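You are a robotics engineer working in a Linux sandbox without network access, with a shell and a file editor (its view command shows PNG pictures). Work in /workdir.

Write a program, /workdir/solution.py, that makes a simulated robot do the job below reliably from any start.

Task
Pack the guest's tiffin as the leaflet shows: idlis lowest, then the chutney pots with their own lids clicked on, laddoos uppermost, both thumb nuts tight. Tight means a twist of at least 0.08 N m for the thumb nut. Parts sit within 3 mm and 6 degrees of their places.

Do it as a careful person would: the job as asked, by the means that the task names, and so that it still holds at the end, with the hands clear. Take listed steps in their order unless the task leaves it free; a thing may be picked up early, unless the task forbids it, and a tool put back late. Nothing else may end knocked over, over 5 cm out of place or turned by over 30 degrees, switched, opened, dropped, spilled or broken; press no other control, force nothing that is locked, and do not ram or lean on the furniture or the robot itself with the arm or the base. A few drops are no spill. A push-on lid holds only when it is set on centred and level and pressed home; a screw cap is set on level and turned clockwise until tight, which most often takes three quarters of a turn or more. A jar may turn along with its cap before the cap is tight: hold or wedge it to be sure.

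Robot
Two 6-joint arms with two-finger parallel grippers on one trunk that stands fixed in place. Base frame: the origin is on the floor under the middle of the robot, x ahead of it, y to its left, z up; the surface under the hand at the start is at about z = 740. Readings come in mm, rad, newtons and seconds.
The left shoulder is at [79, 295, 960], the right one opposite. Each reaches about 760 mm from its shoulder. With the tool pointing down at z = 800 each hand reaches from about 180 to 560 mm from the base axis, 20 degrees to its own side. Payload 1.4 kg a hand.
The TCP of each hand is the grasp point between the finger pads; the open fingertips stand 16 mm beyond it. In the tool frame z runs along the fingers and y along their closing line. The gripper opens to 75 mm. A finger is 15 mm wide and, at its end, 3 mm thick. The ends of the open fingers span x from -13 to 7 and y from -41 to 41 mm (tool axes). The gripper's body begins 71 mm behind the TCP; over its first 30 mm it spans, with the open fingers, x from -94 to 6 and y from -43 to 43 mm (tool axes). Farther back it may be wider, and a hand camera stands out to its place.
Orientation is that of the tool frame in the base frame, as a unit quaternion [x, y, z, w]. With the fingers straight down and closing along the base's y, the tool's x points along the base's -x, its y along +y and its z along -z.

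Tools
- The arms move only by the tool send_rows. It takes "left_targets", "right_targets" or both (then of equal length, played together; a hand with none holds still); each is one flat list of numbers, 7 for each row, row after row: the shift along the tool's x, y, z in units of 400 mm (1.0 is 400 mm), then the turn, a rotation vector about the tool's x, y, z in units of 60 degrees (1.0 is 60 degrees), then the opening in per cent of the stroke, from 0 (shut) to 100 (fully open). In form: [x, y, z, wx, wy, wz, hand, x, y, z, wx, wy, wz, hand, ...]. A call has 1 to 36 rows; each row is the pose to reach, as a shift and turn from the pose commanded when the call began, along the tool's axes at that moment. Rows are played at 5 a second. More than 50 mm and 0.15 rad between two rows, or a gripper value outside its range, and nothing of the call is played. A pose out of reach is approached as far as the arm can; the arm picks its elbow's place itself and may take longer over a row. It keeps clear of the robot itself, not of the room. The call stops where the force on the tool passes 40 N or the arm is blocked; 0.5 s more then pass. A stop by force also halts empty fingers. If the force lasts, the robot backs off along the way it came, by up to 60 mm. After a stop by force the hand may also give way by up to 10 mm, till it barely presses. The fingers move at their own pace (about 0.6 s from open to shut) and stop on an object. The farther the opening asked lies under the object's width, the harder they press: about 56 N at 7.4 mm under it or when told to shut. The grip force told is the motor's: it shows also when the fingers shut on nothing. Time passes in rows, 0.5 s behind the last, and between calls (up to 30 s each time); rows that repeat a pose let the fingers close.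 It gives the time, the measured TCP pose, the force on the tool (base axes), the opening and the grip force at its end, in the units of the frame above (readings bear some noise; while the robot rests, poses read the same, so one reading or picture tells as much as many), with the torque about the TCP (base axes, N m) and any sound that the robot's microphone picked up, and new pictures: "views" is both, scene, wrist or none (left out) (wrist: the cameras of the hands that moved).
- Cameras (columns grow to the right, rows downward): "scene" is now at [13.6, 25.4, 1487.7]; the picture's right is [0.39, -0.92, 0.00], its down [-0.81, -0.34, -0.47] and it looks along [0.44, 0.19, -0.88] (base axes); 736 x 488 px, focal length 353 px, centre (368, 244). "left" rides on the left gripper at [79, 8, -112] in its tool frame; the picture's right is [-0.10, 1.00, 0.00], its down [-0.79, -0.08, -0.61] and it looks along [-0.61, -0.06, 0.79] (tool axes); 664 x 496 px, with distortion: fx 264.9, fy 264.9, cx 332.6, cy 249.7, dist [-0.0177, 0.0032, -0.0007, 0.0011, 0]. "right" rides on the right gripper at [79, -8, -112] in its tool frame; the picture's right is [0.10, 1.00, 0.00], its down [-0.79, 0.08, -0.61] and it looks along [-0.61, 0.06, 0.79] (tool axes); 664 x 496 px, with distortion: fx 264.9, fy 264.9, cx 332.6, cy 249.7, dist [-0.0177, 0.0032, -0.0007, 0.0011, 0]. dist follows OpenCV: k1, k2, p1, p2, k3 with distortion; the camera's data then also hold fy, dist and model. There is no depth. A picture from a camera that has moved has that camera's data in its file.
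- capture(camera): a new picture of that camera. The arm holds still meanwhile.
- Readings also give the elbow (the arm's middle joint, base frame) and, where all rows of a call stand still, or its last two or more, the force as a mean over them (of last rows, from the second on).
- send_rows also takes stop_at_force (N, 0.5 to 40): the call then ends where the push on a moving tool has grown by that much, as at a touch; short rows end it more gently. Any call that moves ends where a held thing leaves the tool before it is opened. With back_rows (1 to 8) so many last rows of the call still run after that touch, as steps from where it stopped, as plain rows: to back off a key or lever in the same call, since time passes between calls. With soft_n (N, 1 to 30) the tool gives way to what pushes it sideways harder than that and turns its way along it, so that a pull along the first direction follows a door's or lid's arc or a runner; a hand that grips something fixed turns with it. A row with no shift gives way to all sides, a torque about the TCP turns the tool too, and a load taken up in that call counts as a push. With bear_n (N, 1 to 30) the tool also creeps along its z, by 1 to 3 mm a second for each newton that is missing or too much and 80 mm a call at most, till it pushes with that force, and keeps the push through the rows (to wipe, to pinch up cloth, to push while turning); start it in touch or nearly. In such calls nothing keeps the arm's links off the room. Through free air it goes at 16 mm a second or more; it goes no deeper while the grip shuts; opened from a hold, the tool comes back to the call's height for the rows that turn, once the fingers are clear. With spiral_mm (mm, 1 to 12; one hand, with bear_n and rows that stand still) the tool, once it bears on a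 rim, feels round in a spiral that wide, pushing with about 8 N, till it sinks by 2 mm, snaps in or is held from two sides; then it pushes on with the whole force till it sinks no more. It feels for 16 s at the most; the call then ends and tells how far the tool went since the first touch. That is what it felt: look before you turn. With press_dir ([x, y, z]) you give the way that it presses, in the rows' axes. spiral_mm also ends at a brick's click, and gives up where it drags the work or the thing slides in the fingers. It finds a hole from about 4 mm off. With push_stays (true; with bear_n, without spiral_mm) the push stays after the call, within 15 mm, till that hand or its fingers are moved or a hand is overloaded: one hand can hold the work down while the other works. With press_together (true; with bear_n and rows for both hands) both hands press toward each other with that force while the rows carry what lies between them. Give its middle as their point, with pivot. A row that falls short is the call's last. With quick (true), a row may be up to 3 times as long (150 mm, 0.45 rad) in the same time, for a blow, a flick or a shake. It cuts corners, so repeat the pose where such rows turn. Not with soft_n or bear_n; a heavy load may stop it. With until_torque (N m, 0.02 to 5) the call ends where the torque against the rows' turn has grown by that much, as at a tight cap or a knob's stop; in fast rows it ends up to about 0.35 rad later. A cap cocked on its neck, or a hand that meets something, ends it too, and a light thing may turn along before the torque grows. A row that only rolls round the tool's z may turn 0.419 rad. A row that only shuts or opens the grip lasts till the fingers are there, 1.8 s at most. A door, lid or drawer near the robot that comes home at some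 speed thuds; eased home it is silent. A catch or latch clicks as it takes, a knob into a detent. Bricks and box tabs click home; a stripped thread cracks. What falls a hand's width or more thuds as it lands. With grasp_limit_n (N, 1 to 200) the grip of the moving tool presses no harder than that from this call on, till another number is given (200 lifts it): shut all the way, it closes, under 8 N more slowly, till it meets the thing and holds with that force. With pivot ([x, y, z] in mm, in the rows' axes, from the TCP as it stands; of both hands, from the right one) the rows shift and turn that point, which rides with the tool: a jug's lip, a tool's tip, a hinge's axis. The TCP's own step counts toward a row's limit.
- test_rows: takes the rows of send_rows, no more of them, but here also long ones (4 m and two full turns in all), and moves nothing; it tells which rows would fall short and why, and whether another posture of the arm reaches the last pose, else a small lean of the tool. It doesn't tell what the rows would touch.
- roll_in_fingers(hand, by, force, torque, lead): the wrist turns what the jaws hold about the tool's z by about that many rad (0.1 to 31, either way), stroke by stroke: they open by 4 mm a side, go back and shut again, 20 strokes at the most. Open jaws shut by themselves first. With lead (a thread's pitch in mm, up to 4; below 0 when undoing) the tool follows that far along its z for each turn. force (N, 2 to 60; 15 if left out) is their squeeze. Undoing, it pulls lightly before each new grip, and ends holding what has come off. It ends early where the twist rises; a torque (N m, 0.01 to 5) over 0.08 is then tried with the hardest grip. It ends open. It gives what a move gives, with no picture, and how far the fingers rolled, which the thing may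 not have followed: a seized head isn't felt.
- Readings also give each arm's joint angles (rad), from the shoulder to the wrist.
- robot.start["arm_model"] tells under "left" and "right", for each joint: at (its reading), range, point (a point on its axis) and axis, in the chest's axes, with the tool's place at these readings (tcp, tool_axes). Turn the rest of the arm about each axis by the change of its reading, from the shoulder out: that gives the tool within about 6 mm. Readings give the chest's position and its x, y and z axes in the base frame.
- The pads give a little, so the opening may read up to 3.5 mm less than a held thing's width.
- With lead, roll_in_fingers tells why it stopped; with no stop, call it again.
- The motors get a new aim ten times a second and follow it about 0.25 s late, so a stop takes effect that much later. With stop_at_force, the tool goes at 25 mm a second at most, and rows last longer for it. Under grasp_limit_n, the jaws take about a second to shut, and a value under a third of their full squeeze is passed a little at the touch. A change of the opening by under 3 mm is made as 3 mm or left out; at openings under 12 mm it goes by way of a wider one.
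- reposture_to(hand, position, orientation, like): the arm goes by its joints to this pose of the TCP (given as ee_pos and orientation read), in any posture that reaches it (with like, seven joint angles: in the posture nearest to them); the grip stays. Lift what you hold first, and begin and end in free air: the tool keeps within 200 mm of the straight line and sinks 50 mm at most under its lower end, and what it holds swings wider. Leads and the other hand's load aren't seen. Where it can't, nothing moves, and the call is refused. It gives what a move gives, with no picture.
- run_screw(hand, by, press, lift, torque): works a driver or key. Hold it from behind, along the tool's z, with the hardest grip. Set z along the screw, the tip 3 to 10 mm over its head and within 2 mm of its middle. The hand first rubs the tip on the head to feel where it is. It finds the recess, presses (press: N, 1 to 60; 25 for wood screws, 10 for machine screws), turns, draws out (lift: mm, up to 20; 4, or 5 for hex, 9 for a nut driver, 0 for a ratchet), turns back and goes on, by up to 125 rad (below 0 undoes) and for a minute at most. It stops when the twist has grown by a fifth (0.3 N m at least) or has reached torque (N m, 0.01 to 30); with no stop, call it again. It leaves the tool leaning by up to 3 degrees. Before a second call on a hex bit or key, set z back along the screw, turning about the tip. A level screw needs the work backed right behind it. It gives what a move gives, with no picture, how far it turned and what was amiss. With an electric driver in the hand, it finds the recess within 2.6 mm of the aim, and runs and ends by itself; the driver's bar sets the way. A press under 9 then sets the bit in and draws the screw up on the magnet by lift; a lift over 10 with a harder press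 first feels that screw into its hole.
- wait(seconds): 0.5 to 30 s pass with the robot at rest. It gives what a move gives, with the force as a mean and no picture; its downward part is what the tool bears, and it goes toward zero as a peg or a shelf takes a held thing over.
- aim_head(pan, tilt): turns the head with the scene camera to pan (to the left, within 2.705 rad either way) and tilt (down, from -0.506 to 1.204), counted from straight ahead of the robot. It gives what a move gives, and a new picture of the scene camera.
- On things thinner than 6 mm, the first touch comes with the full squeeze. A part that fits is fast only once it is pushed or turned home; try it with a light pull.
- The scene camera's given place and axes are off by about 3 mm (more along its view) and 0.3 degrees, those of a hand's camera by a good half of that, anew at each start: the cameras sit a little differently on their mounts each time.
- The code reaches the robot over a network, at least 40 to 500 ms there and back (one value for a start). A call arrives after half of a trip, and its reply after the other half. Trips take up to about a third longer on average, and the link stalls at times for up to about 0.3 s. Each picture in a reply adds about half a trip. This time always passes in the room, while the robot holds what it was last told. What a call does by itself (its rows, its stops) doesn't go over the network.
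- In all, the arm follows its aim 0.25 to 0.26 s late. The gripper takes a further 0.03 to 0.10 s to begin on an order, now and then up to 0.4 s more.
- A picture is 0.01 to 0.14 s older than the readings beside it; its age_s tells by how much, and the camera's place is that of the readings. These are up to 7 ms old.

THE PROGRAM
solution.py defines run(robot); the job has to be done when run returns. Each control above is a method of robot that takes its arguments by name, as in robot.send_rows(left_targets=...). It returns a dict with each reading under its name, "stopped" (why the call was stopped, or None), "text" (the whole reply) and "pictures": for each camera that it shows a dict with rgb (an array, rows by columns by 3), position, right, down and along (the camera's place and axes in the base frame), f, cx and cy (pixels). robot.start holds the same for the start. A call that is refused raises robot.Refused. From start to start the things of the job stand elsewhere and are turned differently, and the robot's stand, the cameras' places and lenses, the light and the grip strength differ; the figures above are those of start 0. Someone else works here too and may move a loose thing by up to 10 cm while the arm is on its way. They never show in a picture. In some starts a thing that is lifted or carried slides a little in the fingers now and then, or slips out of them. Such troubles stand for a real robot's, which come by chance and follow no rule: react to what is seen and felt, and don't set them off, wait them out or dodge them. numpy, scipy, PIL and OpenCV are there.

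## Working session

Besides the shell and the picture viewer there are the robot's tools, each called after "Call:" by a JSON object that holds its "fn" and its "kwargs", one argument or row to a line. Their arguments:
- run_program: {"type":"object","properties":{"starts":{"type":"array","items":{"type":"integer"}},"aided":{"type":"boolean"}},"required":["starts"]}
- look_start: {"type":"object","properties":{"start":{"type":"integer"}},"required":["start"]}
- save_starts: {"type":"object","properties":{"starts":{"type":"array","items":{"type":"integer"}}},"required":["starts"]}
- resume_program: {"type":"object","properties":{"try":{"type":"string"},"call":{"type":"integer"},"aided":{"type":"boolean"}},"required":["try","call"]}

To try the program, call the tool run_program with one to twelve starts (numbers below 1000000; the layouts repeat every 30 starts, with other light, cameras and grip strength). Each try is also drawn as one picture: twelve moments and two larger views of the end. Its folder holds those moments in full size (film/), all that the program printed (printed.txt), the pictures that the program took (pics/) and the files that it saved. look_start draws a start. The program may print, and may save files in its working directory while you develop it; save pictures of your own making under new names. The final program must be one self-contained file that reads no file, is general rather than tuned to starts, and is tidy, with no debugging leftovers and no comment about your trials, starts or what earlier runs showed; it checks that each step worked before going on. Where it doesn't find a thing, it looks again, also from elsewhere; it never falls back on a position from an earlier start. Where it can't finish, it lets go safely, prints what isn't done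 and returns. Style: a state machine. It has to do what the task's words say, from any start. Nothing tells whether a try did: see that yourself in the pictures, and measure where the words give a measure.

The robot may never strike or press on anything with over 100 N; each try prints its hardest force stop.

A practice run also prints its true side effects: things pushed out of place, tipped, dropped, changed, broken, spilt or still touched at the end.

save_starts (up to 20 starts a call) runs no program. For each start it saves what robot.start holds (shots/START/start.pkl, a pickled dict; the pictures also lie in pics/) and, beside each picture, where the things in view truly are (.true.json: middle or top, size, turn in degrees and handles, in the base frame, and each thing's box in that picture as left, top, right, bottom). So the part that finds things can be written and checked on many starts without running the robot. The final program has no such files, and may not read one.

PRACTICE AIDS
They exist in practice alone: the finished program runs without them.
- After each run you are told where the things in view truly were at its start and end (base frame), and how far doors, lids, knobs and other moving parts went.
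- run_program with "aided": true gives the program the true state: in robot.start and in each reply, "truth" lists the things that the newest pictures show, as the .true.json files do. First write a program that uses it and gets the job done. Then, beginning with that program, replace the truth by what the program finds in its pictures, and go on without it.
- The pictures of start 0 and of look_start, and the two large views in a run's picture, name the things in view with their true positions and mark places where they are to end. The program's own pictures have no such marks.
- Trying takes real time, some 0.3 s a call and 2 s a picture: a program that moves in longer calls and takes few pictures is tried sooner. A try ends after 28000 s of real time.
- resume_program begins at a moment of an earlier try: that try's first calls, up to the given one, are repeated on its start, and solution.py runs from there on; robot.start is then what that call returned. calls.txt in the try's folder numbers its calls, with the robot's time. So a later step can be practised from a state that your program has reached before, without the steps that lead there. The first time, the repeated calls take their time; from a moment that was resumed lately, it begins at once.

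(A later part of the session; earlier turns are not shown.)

View /tmp/m.png

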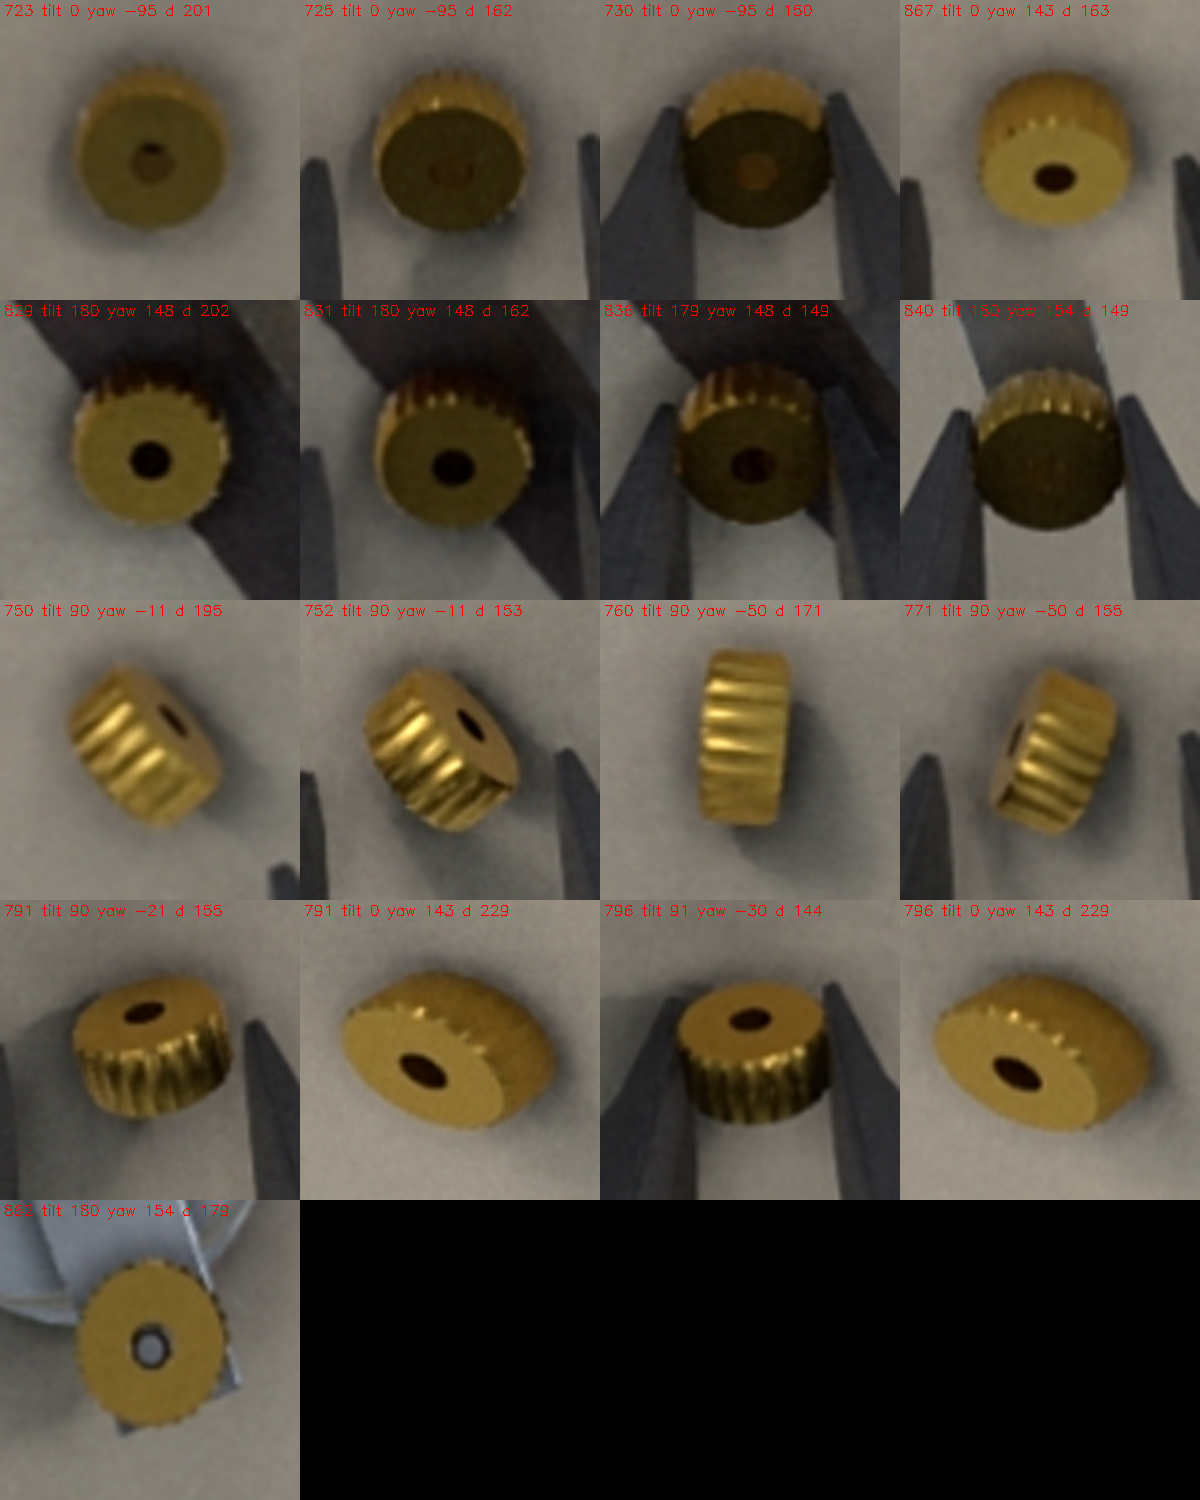

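```bash
cd /workdir; sed -n '747,$p' runs/032_start170/out.txt | grep -v -e "fingers 32" -e "settle [01]" -e "look [0-9]$" -e "fingers 0.0 -> 2[23]" | cut -c1-200; echo ------; grep -n "thumb nut" runs/030_start100/out.txt | grep -e "==" -e Setback -e RESULT | cut -c1-160; grep -n Setback runs/030_start100/out.txt runs/026_start37/out.txt runs/026_start52/out.txt| cut -c1-170
```

```text
    stroke 140 False turns 5.05 z -0.5
    stroke 140 False turns 5.44 z -0.5
    stroke 141 False turns 5.83 z -0.5
    stroke 140 False turns 6.22 z -0.5
    stroke 140 False turns 6.61 z -0.5
    stroke 140 False turns 7.00 z -0.5
    stroke 140 False turns 7.39 z -0.5
    stroke 140 False turns 7.78 z -0.5
    stroke 140 False turns 8.16 z -0.5
    stroke 140 False turns 8.55 z -0.4
    stroke 140 False turns 8.94 z -1.7
    stroke 140 False turns 9.33 z -1.8
    stroke 140 False turns 9.72 z -1.8
    stroke 140 False turns 10.11 z -2.1
    stroke 140 False turns 10.50 z -2.1
Setback: the nut does not take on its thread
#1060 == recover step 17 thumb nut
#1063 == choose step 17 thumb nut
   plan left thumb nut [356.3  30.4 891.8] yaw 74.9 tilt 0.3 pitch 8 to [357.2  30.8 900.8] yaw 74.9 tilt 0.1 0.7s
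#1063 == fetch step 17 thumb nut
    #1064 fingers 27.0 -> 26.6  F 0.0
  #1066 look 5 thumb nut 0.85/1.00 [356.6  30.4 891.5] yaw 74.8 tilt 0.3 | truth [356.  29. 897.] yaw -14 tilt 177 z [890.0, 903.0]
  #1068 look 5 thumb nut 0.77/0.81 [356.9  30.5 891.4] yaw 74.6 tilt 0.3 | truth [356.  29. 897.] yaw -14 tilt 177 z [890.0, 903.0]
    settle 2.9 -> 0.7 (1)
  #1076 look 6 thumb nut 1.00/0.50 [356.9  30.4 904.6] yaw 74.7 tilt 0.2 | truth [356.  29. 910.] yaw -14 tilt 177 z [903.0, 917.0] inhand [-0.1 -0.1  0.   0.2 -0.1  0.1]
#1077 == put_in step 17 thumb nut
  #1079 look 7 thumb nut 1.00/0.50 [354.1  30.5 947.5] yaw 154.1 tilt 0.1 | truth [353.  28. 953.] yaw 66 tilt 177 z [946.0, 960.0] inhand [ 0.1 -0.3  0.   0.   0.  -0.1]
  #1081 look 7 thumb nut 1.00/0.50 [357.4  30.1 909.7] yaw 154.9 tilt 0.5 | truth [356.  28. 916.] yaw 67 tilt 177 z [909.0, 922.0] inhand [ 0.  -0.2  0.  -0.   0.   0.1]
  #1085 look 7 thumb nut 1.00/0.50 [357.1  32.1 908.1] yaw 155.0 tilt 0.1 | truth [356.  30. 913.] yaw 67 tilt 177 z [907.0, 920.0] inhand [-0.  0.  0.  0.  0.  0.]
  #1089 look 7 thumb nut 1.00/0.50 [358.2  31.1 909.9] yaw 155.0 tilt 0.2 | truth [357.  29. 915.] yaw 67 tilt 178 z [909.0, 922.0] inhand [ 0.  -0.2  0.  -0.  -0.   0. ]
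  #1093 look 7 thumb nut 0.92/0.50 [357.6  31.1 898.2] yaw 155.0 tilt 0.3 | truth [357.  29. 904.] yaw 67 tilt 178 z [897.0, 910.0] inhand [ 0.  -0.2  0.  -0.1 -0.   0.1]
#1096 == check step 17 thumb nut
  #1097 look 7 thumb nut 0.85/1.00 [355.5  31.7 893.4] yaw 74.8 tilt 0.9 | truth [357.  29. 896.] yaw 67 tilt 175 z [888.0, 903.0]
  #1100 look 4 thumb nut 1.00/1.00 [357.6  31.  890.6] yaw 74.7 tilt 1.2 | truth [357.  29. 896.] yaw 67 tilt 175 z [888.0, 903.0]
   RESULT thumb nut [ 63.9  -0.5 151.2] yaw -0.2 tilt 1.0 off [ -0.2  -0.5 -10.1]
  #1103 look 4 thumb nut 1.00/1.00 [357.7  31.  890.4] yaw 74.8 tilt 1.2 | truth [357.  29. 896.] yaw 67 tilt 175 z [888.0, 903.0]
   RESULT thumb nut [ 64.   -0.7 151. ] yaw -0.2 tilt 1.1 off [ -0.1  -0.7 -10.3]
Setback: the thumb nut does not sit right
#1103 == choose step 17 thumb nut
   plan left thumb nut [357.7  31.  890.4] yaw 74.8 tilt 1.2 pitch 24 to [357.1  31.3 900.7] yaw 75.0 tilt 0.1 0.6s
#1103 == fetch step 17 thumb nut
    #1104 fingers 27.0 -> 27.0  F 0.1
  #1106 look 7 thumb nut 0.95/0.79 [357.7  30.9 890.3] yaw 74.7 tilt 1.5 | truth [357.  29. 896.] yaw 67 tilt 175 z [888.0, 903.0]
  #1108 look 5 thumb nut 0.89/0.77 [357.6  30.7 890.2] yaw 74.6 tilt 2.5 | truth [357.  29. 896.] yaw 67 tilt 175 z [888.0, 903.0]
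  #1115 look 6 thumb nut 1.00/0.52 [357.5  30.8 903. ] yaw 74.4 tilt 3.1 | truth [357.  29. 908.] yaw 66 tilt 176 z [901.0, 915.0] inhand [ 0.1 -0.7 -0.  -0.1  0.1 -0. ]
#1116 == put_in step 17 thumb nut
  #1118 look 6 thumb nut 1.00/0.52 [356.7  32.1 946.9] yaw 65.3 tilt 0.7 | truth [356.  30. 952.] yaw 57 tilt 179 z [946.0, 958.0] inhand [ 0.3 -0.5 -0.  -0.1 -0.   0.1]
  #1120 look 6 thumb nut 1.00/0.52 [356.3  31.  910.4] yaw 64.5 tilt 0.8 | truth [355.  29. 916.] yaw 57 tilt 179 z [910.0, 922.0] inhand [ 0.2 -0.5 -0.  -0.1 -0.   0.2]
  #1124 look 6 thumb nut 1.00/0.52 [358.1  29.9 907.9] yaw 64.4 tilt 0.2 | truth [357.  28. 913.] yaw 56 tilt 180 z [907.0, 919.0] inhand [ 0.1 -0.3 -0.  -0.1 -0.   0.2]
  #1128 look 6 thumb nut 1.00/0.52 [357.2  30.3 907.8] yaw 64.4 tilt 0.4 | truth [357.  29. 913.] yaw 57 tilt 180 z [907.0, 919.0] inhand [ 0.1 -0.2 -0.  -0.1 -0.   0.1]
  #1132 look 5 thumb nut 1.00/0.52 [357.   30.5 898.4] yaw 64.4 tilt 0.2 | truth [356.  29. 904.] yaw 56 tilt 180 z [897.0, 910.0] inhand [ 0.1  0.2 -0.   0.1 -0.  -0.2]
#1135 == check step 17 thumb nut
  #1136 look 6 thumb nut 0.83/1.00 [357.2  35.1 894.5] yaw 74.6 tilt 1.1 | truth [357.  29. 896.] yaw 56 tilt 175 z [888.0, 903.0]
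  #1139 look 4 thumb nut 1.00/1.00 [357.6  31.  890.8] yaw 74.5 tilt 1.5 | truth [357.  29. 896.] yaw 56 tilt 175 z [888.0, 903.0]
   RESULT thumb nut [ 64.4  -0.1 151.4] yaw -0.2 tilt 1.4 off [ 0.3 -0.1 -9.9]
  #1142 look 4 thumb nut 1.00/1.00 [357.5  30.9 890.6] yaw 74.5 tilt 1.5 | truth [357.  29. 896.] yaw 56 tilt 175 z [888.0, 903.0]
   RESULT thumb nut [ 64.3  -0.2 151.2] yaw -0.2 tilt 1.4 off [  0.2  -0.2 -10.1]
Setback: the thumb nut does not sit right
#1142 == choose step 17 thumb nut
   plan left thumb nut [357.5  30.9 890.6] yaw 74.5 tilt 1.5 pitch 16 to [357.3  30.8 900.7] yaw 74.7 tilt 0.1 0.7s
#1142 == fetch step 17 thumb nut
    #1143 fingers 27.0 -> 27.0  F 0.2
  #1145 look 6 thumb nut 0.92/0.81 [357.4  30.9 890.6] yaw 74.5 tilt 1.6 | truth [357.  29. 896.] yaw 56 tilt 175 z [888.0, 903.0]
  #1147 look 6 thumb nut 0.94/0.75 [357.4  30.8 890.4] yaw 74.4 tilt 2.2 | truth [357.  29. 896.] yaw 56 tilt 175 z [888.0, 903.0]
  #1155 look 6 thumb nut 1.00/0.54 [356.8  31.2 902.1] yaw 74.4 tilt 2.2 | truth [356.  29. 907.] yaw 56 tilt 175 z [900.0, 914.0] inhand [ 0.2 -0.2 -0.  -0.2  0.  -0.1]
#1156 == put_in step 17 thumb nut
  #1158 look 6 thumb nut 1.00/0.54 [357.2  32.6 948. ] yaw 55.0 tilt 0.9 | truth [357.  30. 953.] yaw 37 tilt 178 z [946.0, 959.0] inhand [ 0.5 -0.7 -0.  -0.  -0.1 -0.1]
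  #1160 look 6 thumb nut 1.00/0.54 [356.7  31.1 908.6] yaw 54.6 tilt 0.6 | truth [356.  29. 913.] yaw 37 tilt 178 z [907.0, 920.0] inhand [ 0.2 -0.3 -0.  -0.1  0.   0.1]
  #1164 look 6 thumb nut 1.00/0.54 [357.7  30.6 909.1] yaw 54.5 tilt 0.4 | truth [357.  29. 914.] yaw 37 tilt 179 z [908.0, 920.0] inhand [ 0.2 -0.3 -0.  -0.1 -0.   0.1]
  #1166 look 6 thumb nut 1.00/0.54 [356.8  30.7 898. ] yaw 54.4 tilt 0.4 | truth [356.  29. 903.] yaw 37 tilt 179 z [897.0, 909.0] inhand [ 0.2 -0.2 -0.  -0.1 -0.   0. ]
#1169 == check step 17 thumb nut
  #1170 look 7 thumb nut 0.81/1.00 [357.8  34.2 894.4] yaw 74.5 tilt 1.1 | truth [357.  29. 896.] yaw 37 tilt 175 z [888.0, 903.0]
  #1173 look 4 thumb nut 1.00/1.00 [357.4  31.1 891.1] yaw 74.5 tilt 1.3 | truth [357.  29. 896.] yaw 37 tilt 175 z [888.0, 903.0]
   RESULT thumb nut [ 64.4  -0.1 151.6] yaw -0.2 tilt 1.2 off [ 0.3 -0.1 -9.7]
  #1176 look 4 thumb nut 1.00/1.00 [357.5  31.  890.8] yaw 74.5 tilt 1.4 | truth [357.  29. 896.] yaw 37 tilt 175 z [888.0, 903.0]
   RESULT thumb nut [ 64.2  -0.1 151.4] yaw -0.2 tilt 1.3 off [ 0.1 -0.1 -9.9]
Setback: the thumb nut does not sit right
#1176 == choose step 17 thumb nut
#1176 == finish step 17 thumb nut
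Not done: putting in the thumb nut
Not done: tightening a thumb nut
Not done: tightening a thumb nut
END clock 2381.1 cpu 212 real 3851
------
633:#829 == choose step 17 thumb nut
635:#829 == fetch step 17 thumb nut
643:#840 == put_in step 17 thumb nut
647:#841 == recover step 17 thumb nut
651:#846 == choose step 17 thumb nut
653:#846 == fetch step 17 thumb nut
661:#857 == put_in step 17 thumb nut
673:#881 == check step 17 thumb nut
676:   RESULT thumb nut [ 65.1  -0.6 145.8] yaw -0.5 tilt 0.4 off [  1.   -0.6 -15.5]
678:   RESULT thumb nut [ 65.3  -0.5 145.5] yaw -0.3 tilt 0.5 off [  1.2  -0.5 -15.8]
679:Setback: the thumb nut does not sit right
680:#888 == choose step 17 thumb nut
682:#888 == fetch step 17 thumb nut
690:#900 == put_in step 17 thumb nut
709:#930 == check step 17 thumb nut
712:   RESULT thumb nut [ 64.5   0.1 150.9] yaw -0.4 tilt 0.4 off [  0.4   0.1 -10.4]
714:   RESULT thumb nut [ 64.6   0.  150.7] yaw -0.4 tilt 0.4 off [  0.5   0.  -10.6]
715:Setback: the thumb nut does not sit right
716:#937 == choose step 17 thumb nut
718:#937 == fetch step 17 thumb nut
726:#948 == put_in step 17 thumb nut
743:#976 == check step 17 thumb nut
746:   RESULT thumb nut [ 62.3   1.5 150.9] yaw -0.2 tilt 0.7 off [ -1.8   1.5 -10.4]
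748:   RESULT thumb nut [ 65.2   0.1 147.6] yaw -0.2 tilt 0.9 off [  1.1   0.1 -13.7]
749:Setback: the thumb nut does not sit right
750:#983 == choose step 17 thumb nut
752:#983 == fetch step 17 thumb nut
760:#994 == put_in step 17 thumb nut
777:#1022 == check step 17 thumb nut
780:   RESULT thumb nut [ 60.8  -0.8 152.7] yaw 0.0 tilt 0.8 off [-3.3 -0.8 -8.6]
782:   RESULT thumb nut [ 65.    1.6 149.4] yaw 0.2 tilt 0.9 off [  0.9   1.6 -11.9]
783:Setback: the thumb nut does not sit right
784:#1029 == choose step 17 thumb nut
786:#1029 == fetch step 17 thumb nut
794:#1044 == put_in step 17 thumb nut
819:#1086 == check step 17 thumb nut
822:   RESULT thumb nut [ 64.9   0.3 147.5] yaw 0.1 tilt 1.1 off [  0.8   0.3 -13.8]
824:   RESULT thumb nut [ 64.8   0.3 147.3] yaw 0.2 tilt 1.1 off [  0.7   0.3 -14. ]
825:Setback: the thumb nut does not sit right
826:#1093 == choose step 17 thumb nut
828:#1093 == fetch step 17 thumb nut
836:#1107 == put_in step 17 thumb nut
847:#1126 == check step 17 thumb nut
850:   RESULT thumb nut [ 64.4  -0.4 152. ] yaw 0.1 tilt 0.2 off [ 0.3 -0.4 -9.3]
852:   RESULT thumb nut [ 64.4  -0.5 151.8] yaw 0.1 tilt 0.3 off [ 0.3 -0.5 -9.5]
853:Setback: the thumb nut does not sit right
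854:#1133 == choose step 17 thumb nut
856:#1133 == fetch step 17 thumb nut
864:#1144 == put_in step 17 thumb nut
875:#1164 == check step 17 thumb nut
878:   RESULT thumb nut [ 64.5  -0.  156.3] yaw 0.1 tilt 0.3 off [ 0.4 -0.  -5. ]
879:   RESULT thumb nut [ 64.5  -0.  156.3] yaw 0.1 tilt 0.3 off [ 0.4 -0.  -5. ]
880:#1168 == choose step 18 thumb nut
882:#1168 == fetch step 18 thumb nut
890:#1179 == put_in step 18 thumb nut
896:#1189 == check step 18 thumb nut
899:   RESULT thumb nut [-63.5  -0.6 161.2] yaw -0.0 tilt 0.5 off [ 0.6 -0.6 -0.1]
900:   RESULT thumb nut [-63.5  -0.6 161.2] yaw -0.0 tilt 0.5 off [ 0.6 -0.6 -0.1]
901:#1193 == choose step 17 thumb nut
902:#1193 == tighten step 17 thumb nut
910:#1203 == recover step 17 thumb nut
913:#1206 == choose step 17 thumb nut
914:#1206 == finish step 17 thumb nut
runs/030_start100/out.txt:161:Setback: the idli does not sit right
runs/030_start100/out.txt:353:Setback: the red pot does not sit right
runs/030_start100/out.txt:385:Setback: no clear way for the right hand
runs/030_start100/out.txt:646:Setback: the right hand was stopped: stopped in row 23 (right hand): the held thing left the tool; the commanded pose is now the measured on
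runs/030_start100/out.txt:679:Setback: the thumb nut does not sit right
runs/030_start100/out.txt:715:Setback: the thumb nut does not sit right
runs/030_start100/out.txt:749:Setback: the thumb nut does not sit right
runs/030_start100/out.txt:783:Setback: the thumb nut does not sit right
runs/030_start100/out.txt:825:Setback: the thumb nut does not sit right
runs/030_start100/out.txt:853:Setback: the thumb nut does not sit right
runs/030_start100/out.txt:909:Setback: the fingers missed the nut
runs/026_start37/out.txt:252:Setback: the nut does not go onto its rod
runs/026_start37/out.txt:337:Setback: the nut does not go onto its rod
runs/026_start37/out.txt:358:Setback: the right hand was stopped: stopped in row 5 (right hand): the held thing left the tool; the commanded pose is now the measured one
runs/026_start37/out.txt:409:Setback: the fingers missed the nut
runs/026_start52/out.txt:565:Setback: the nut does not get tight
```

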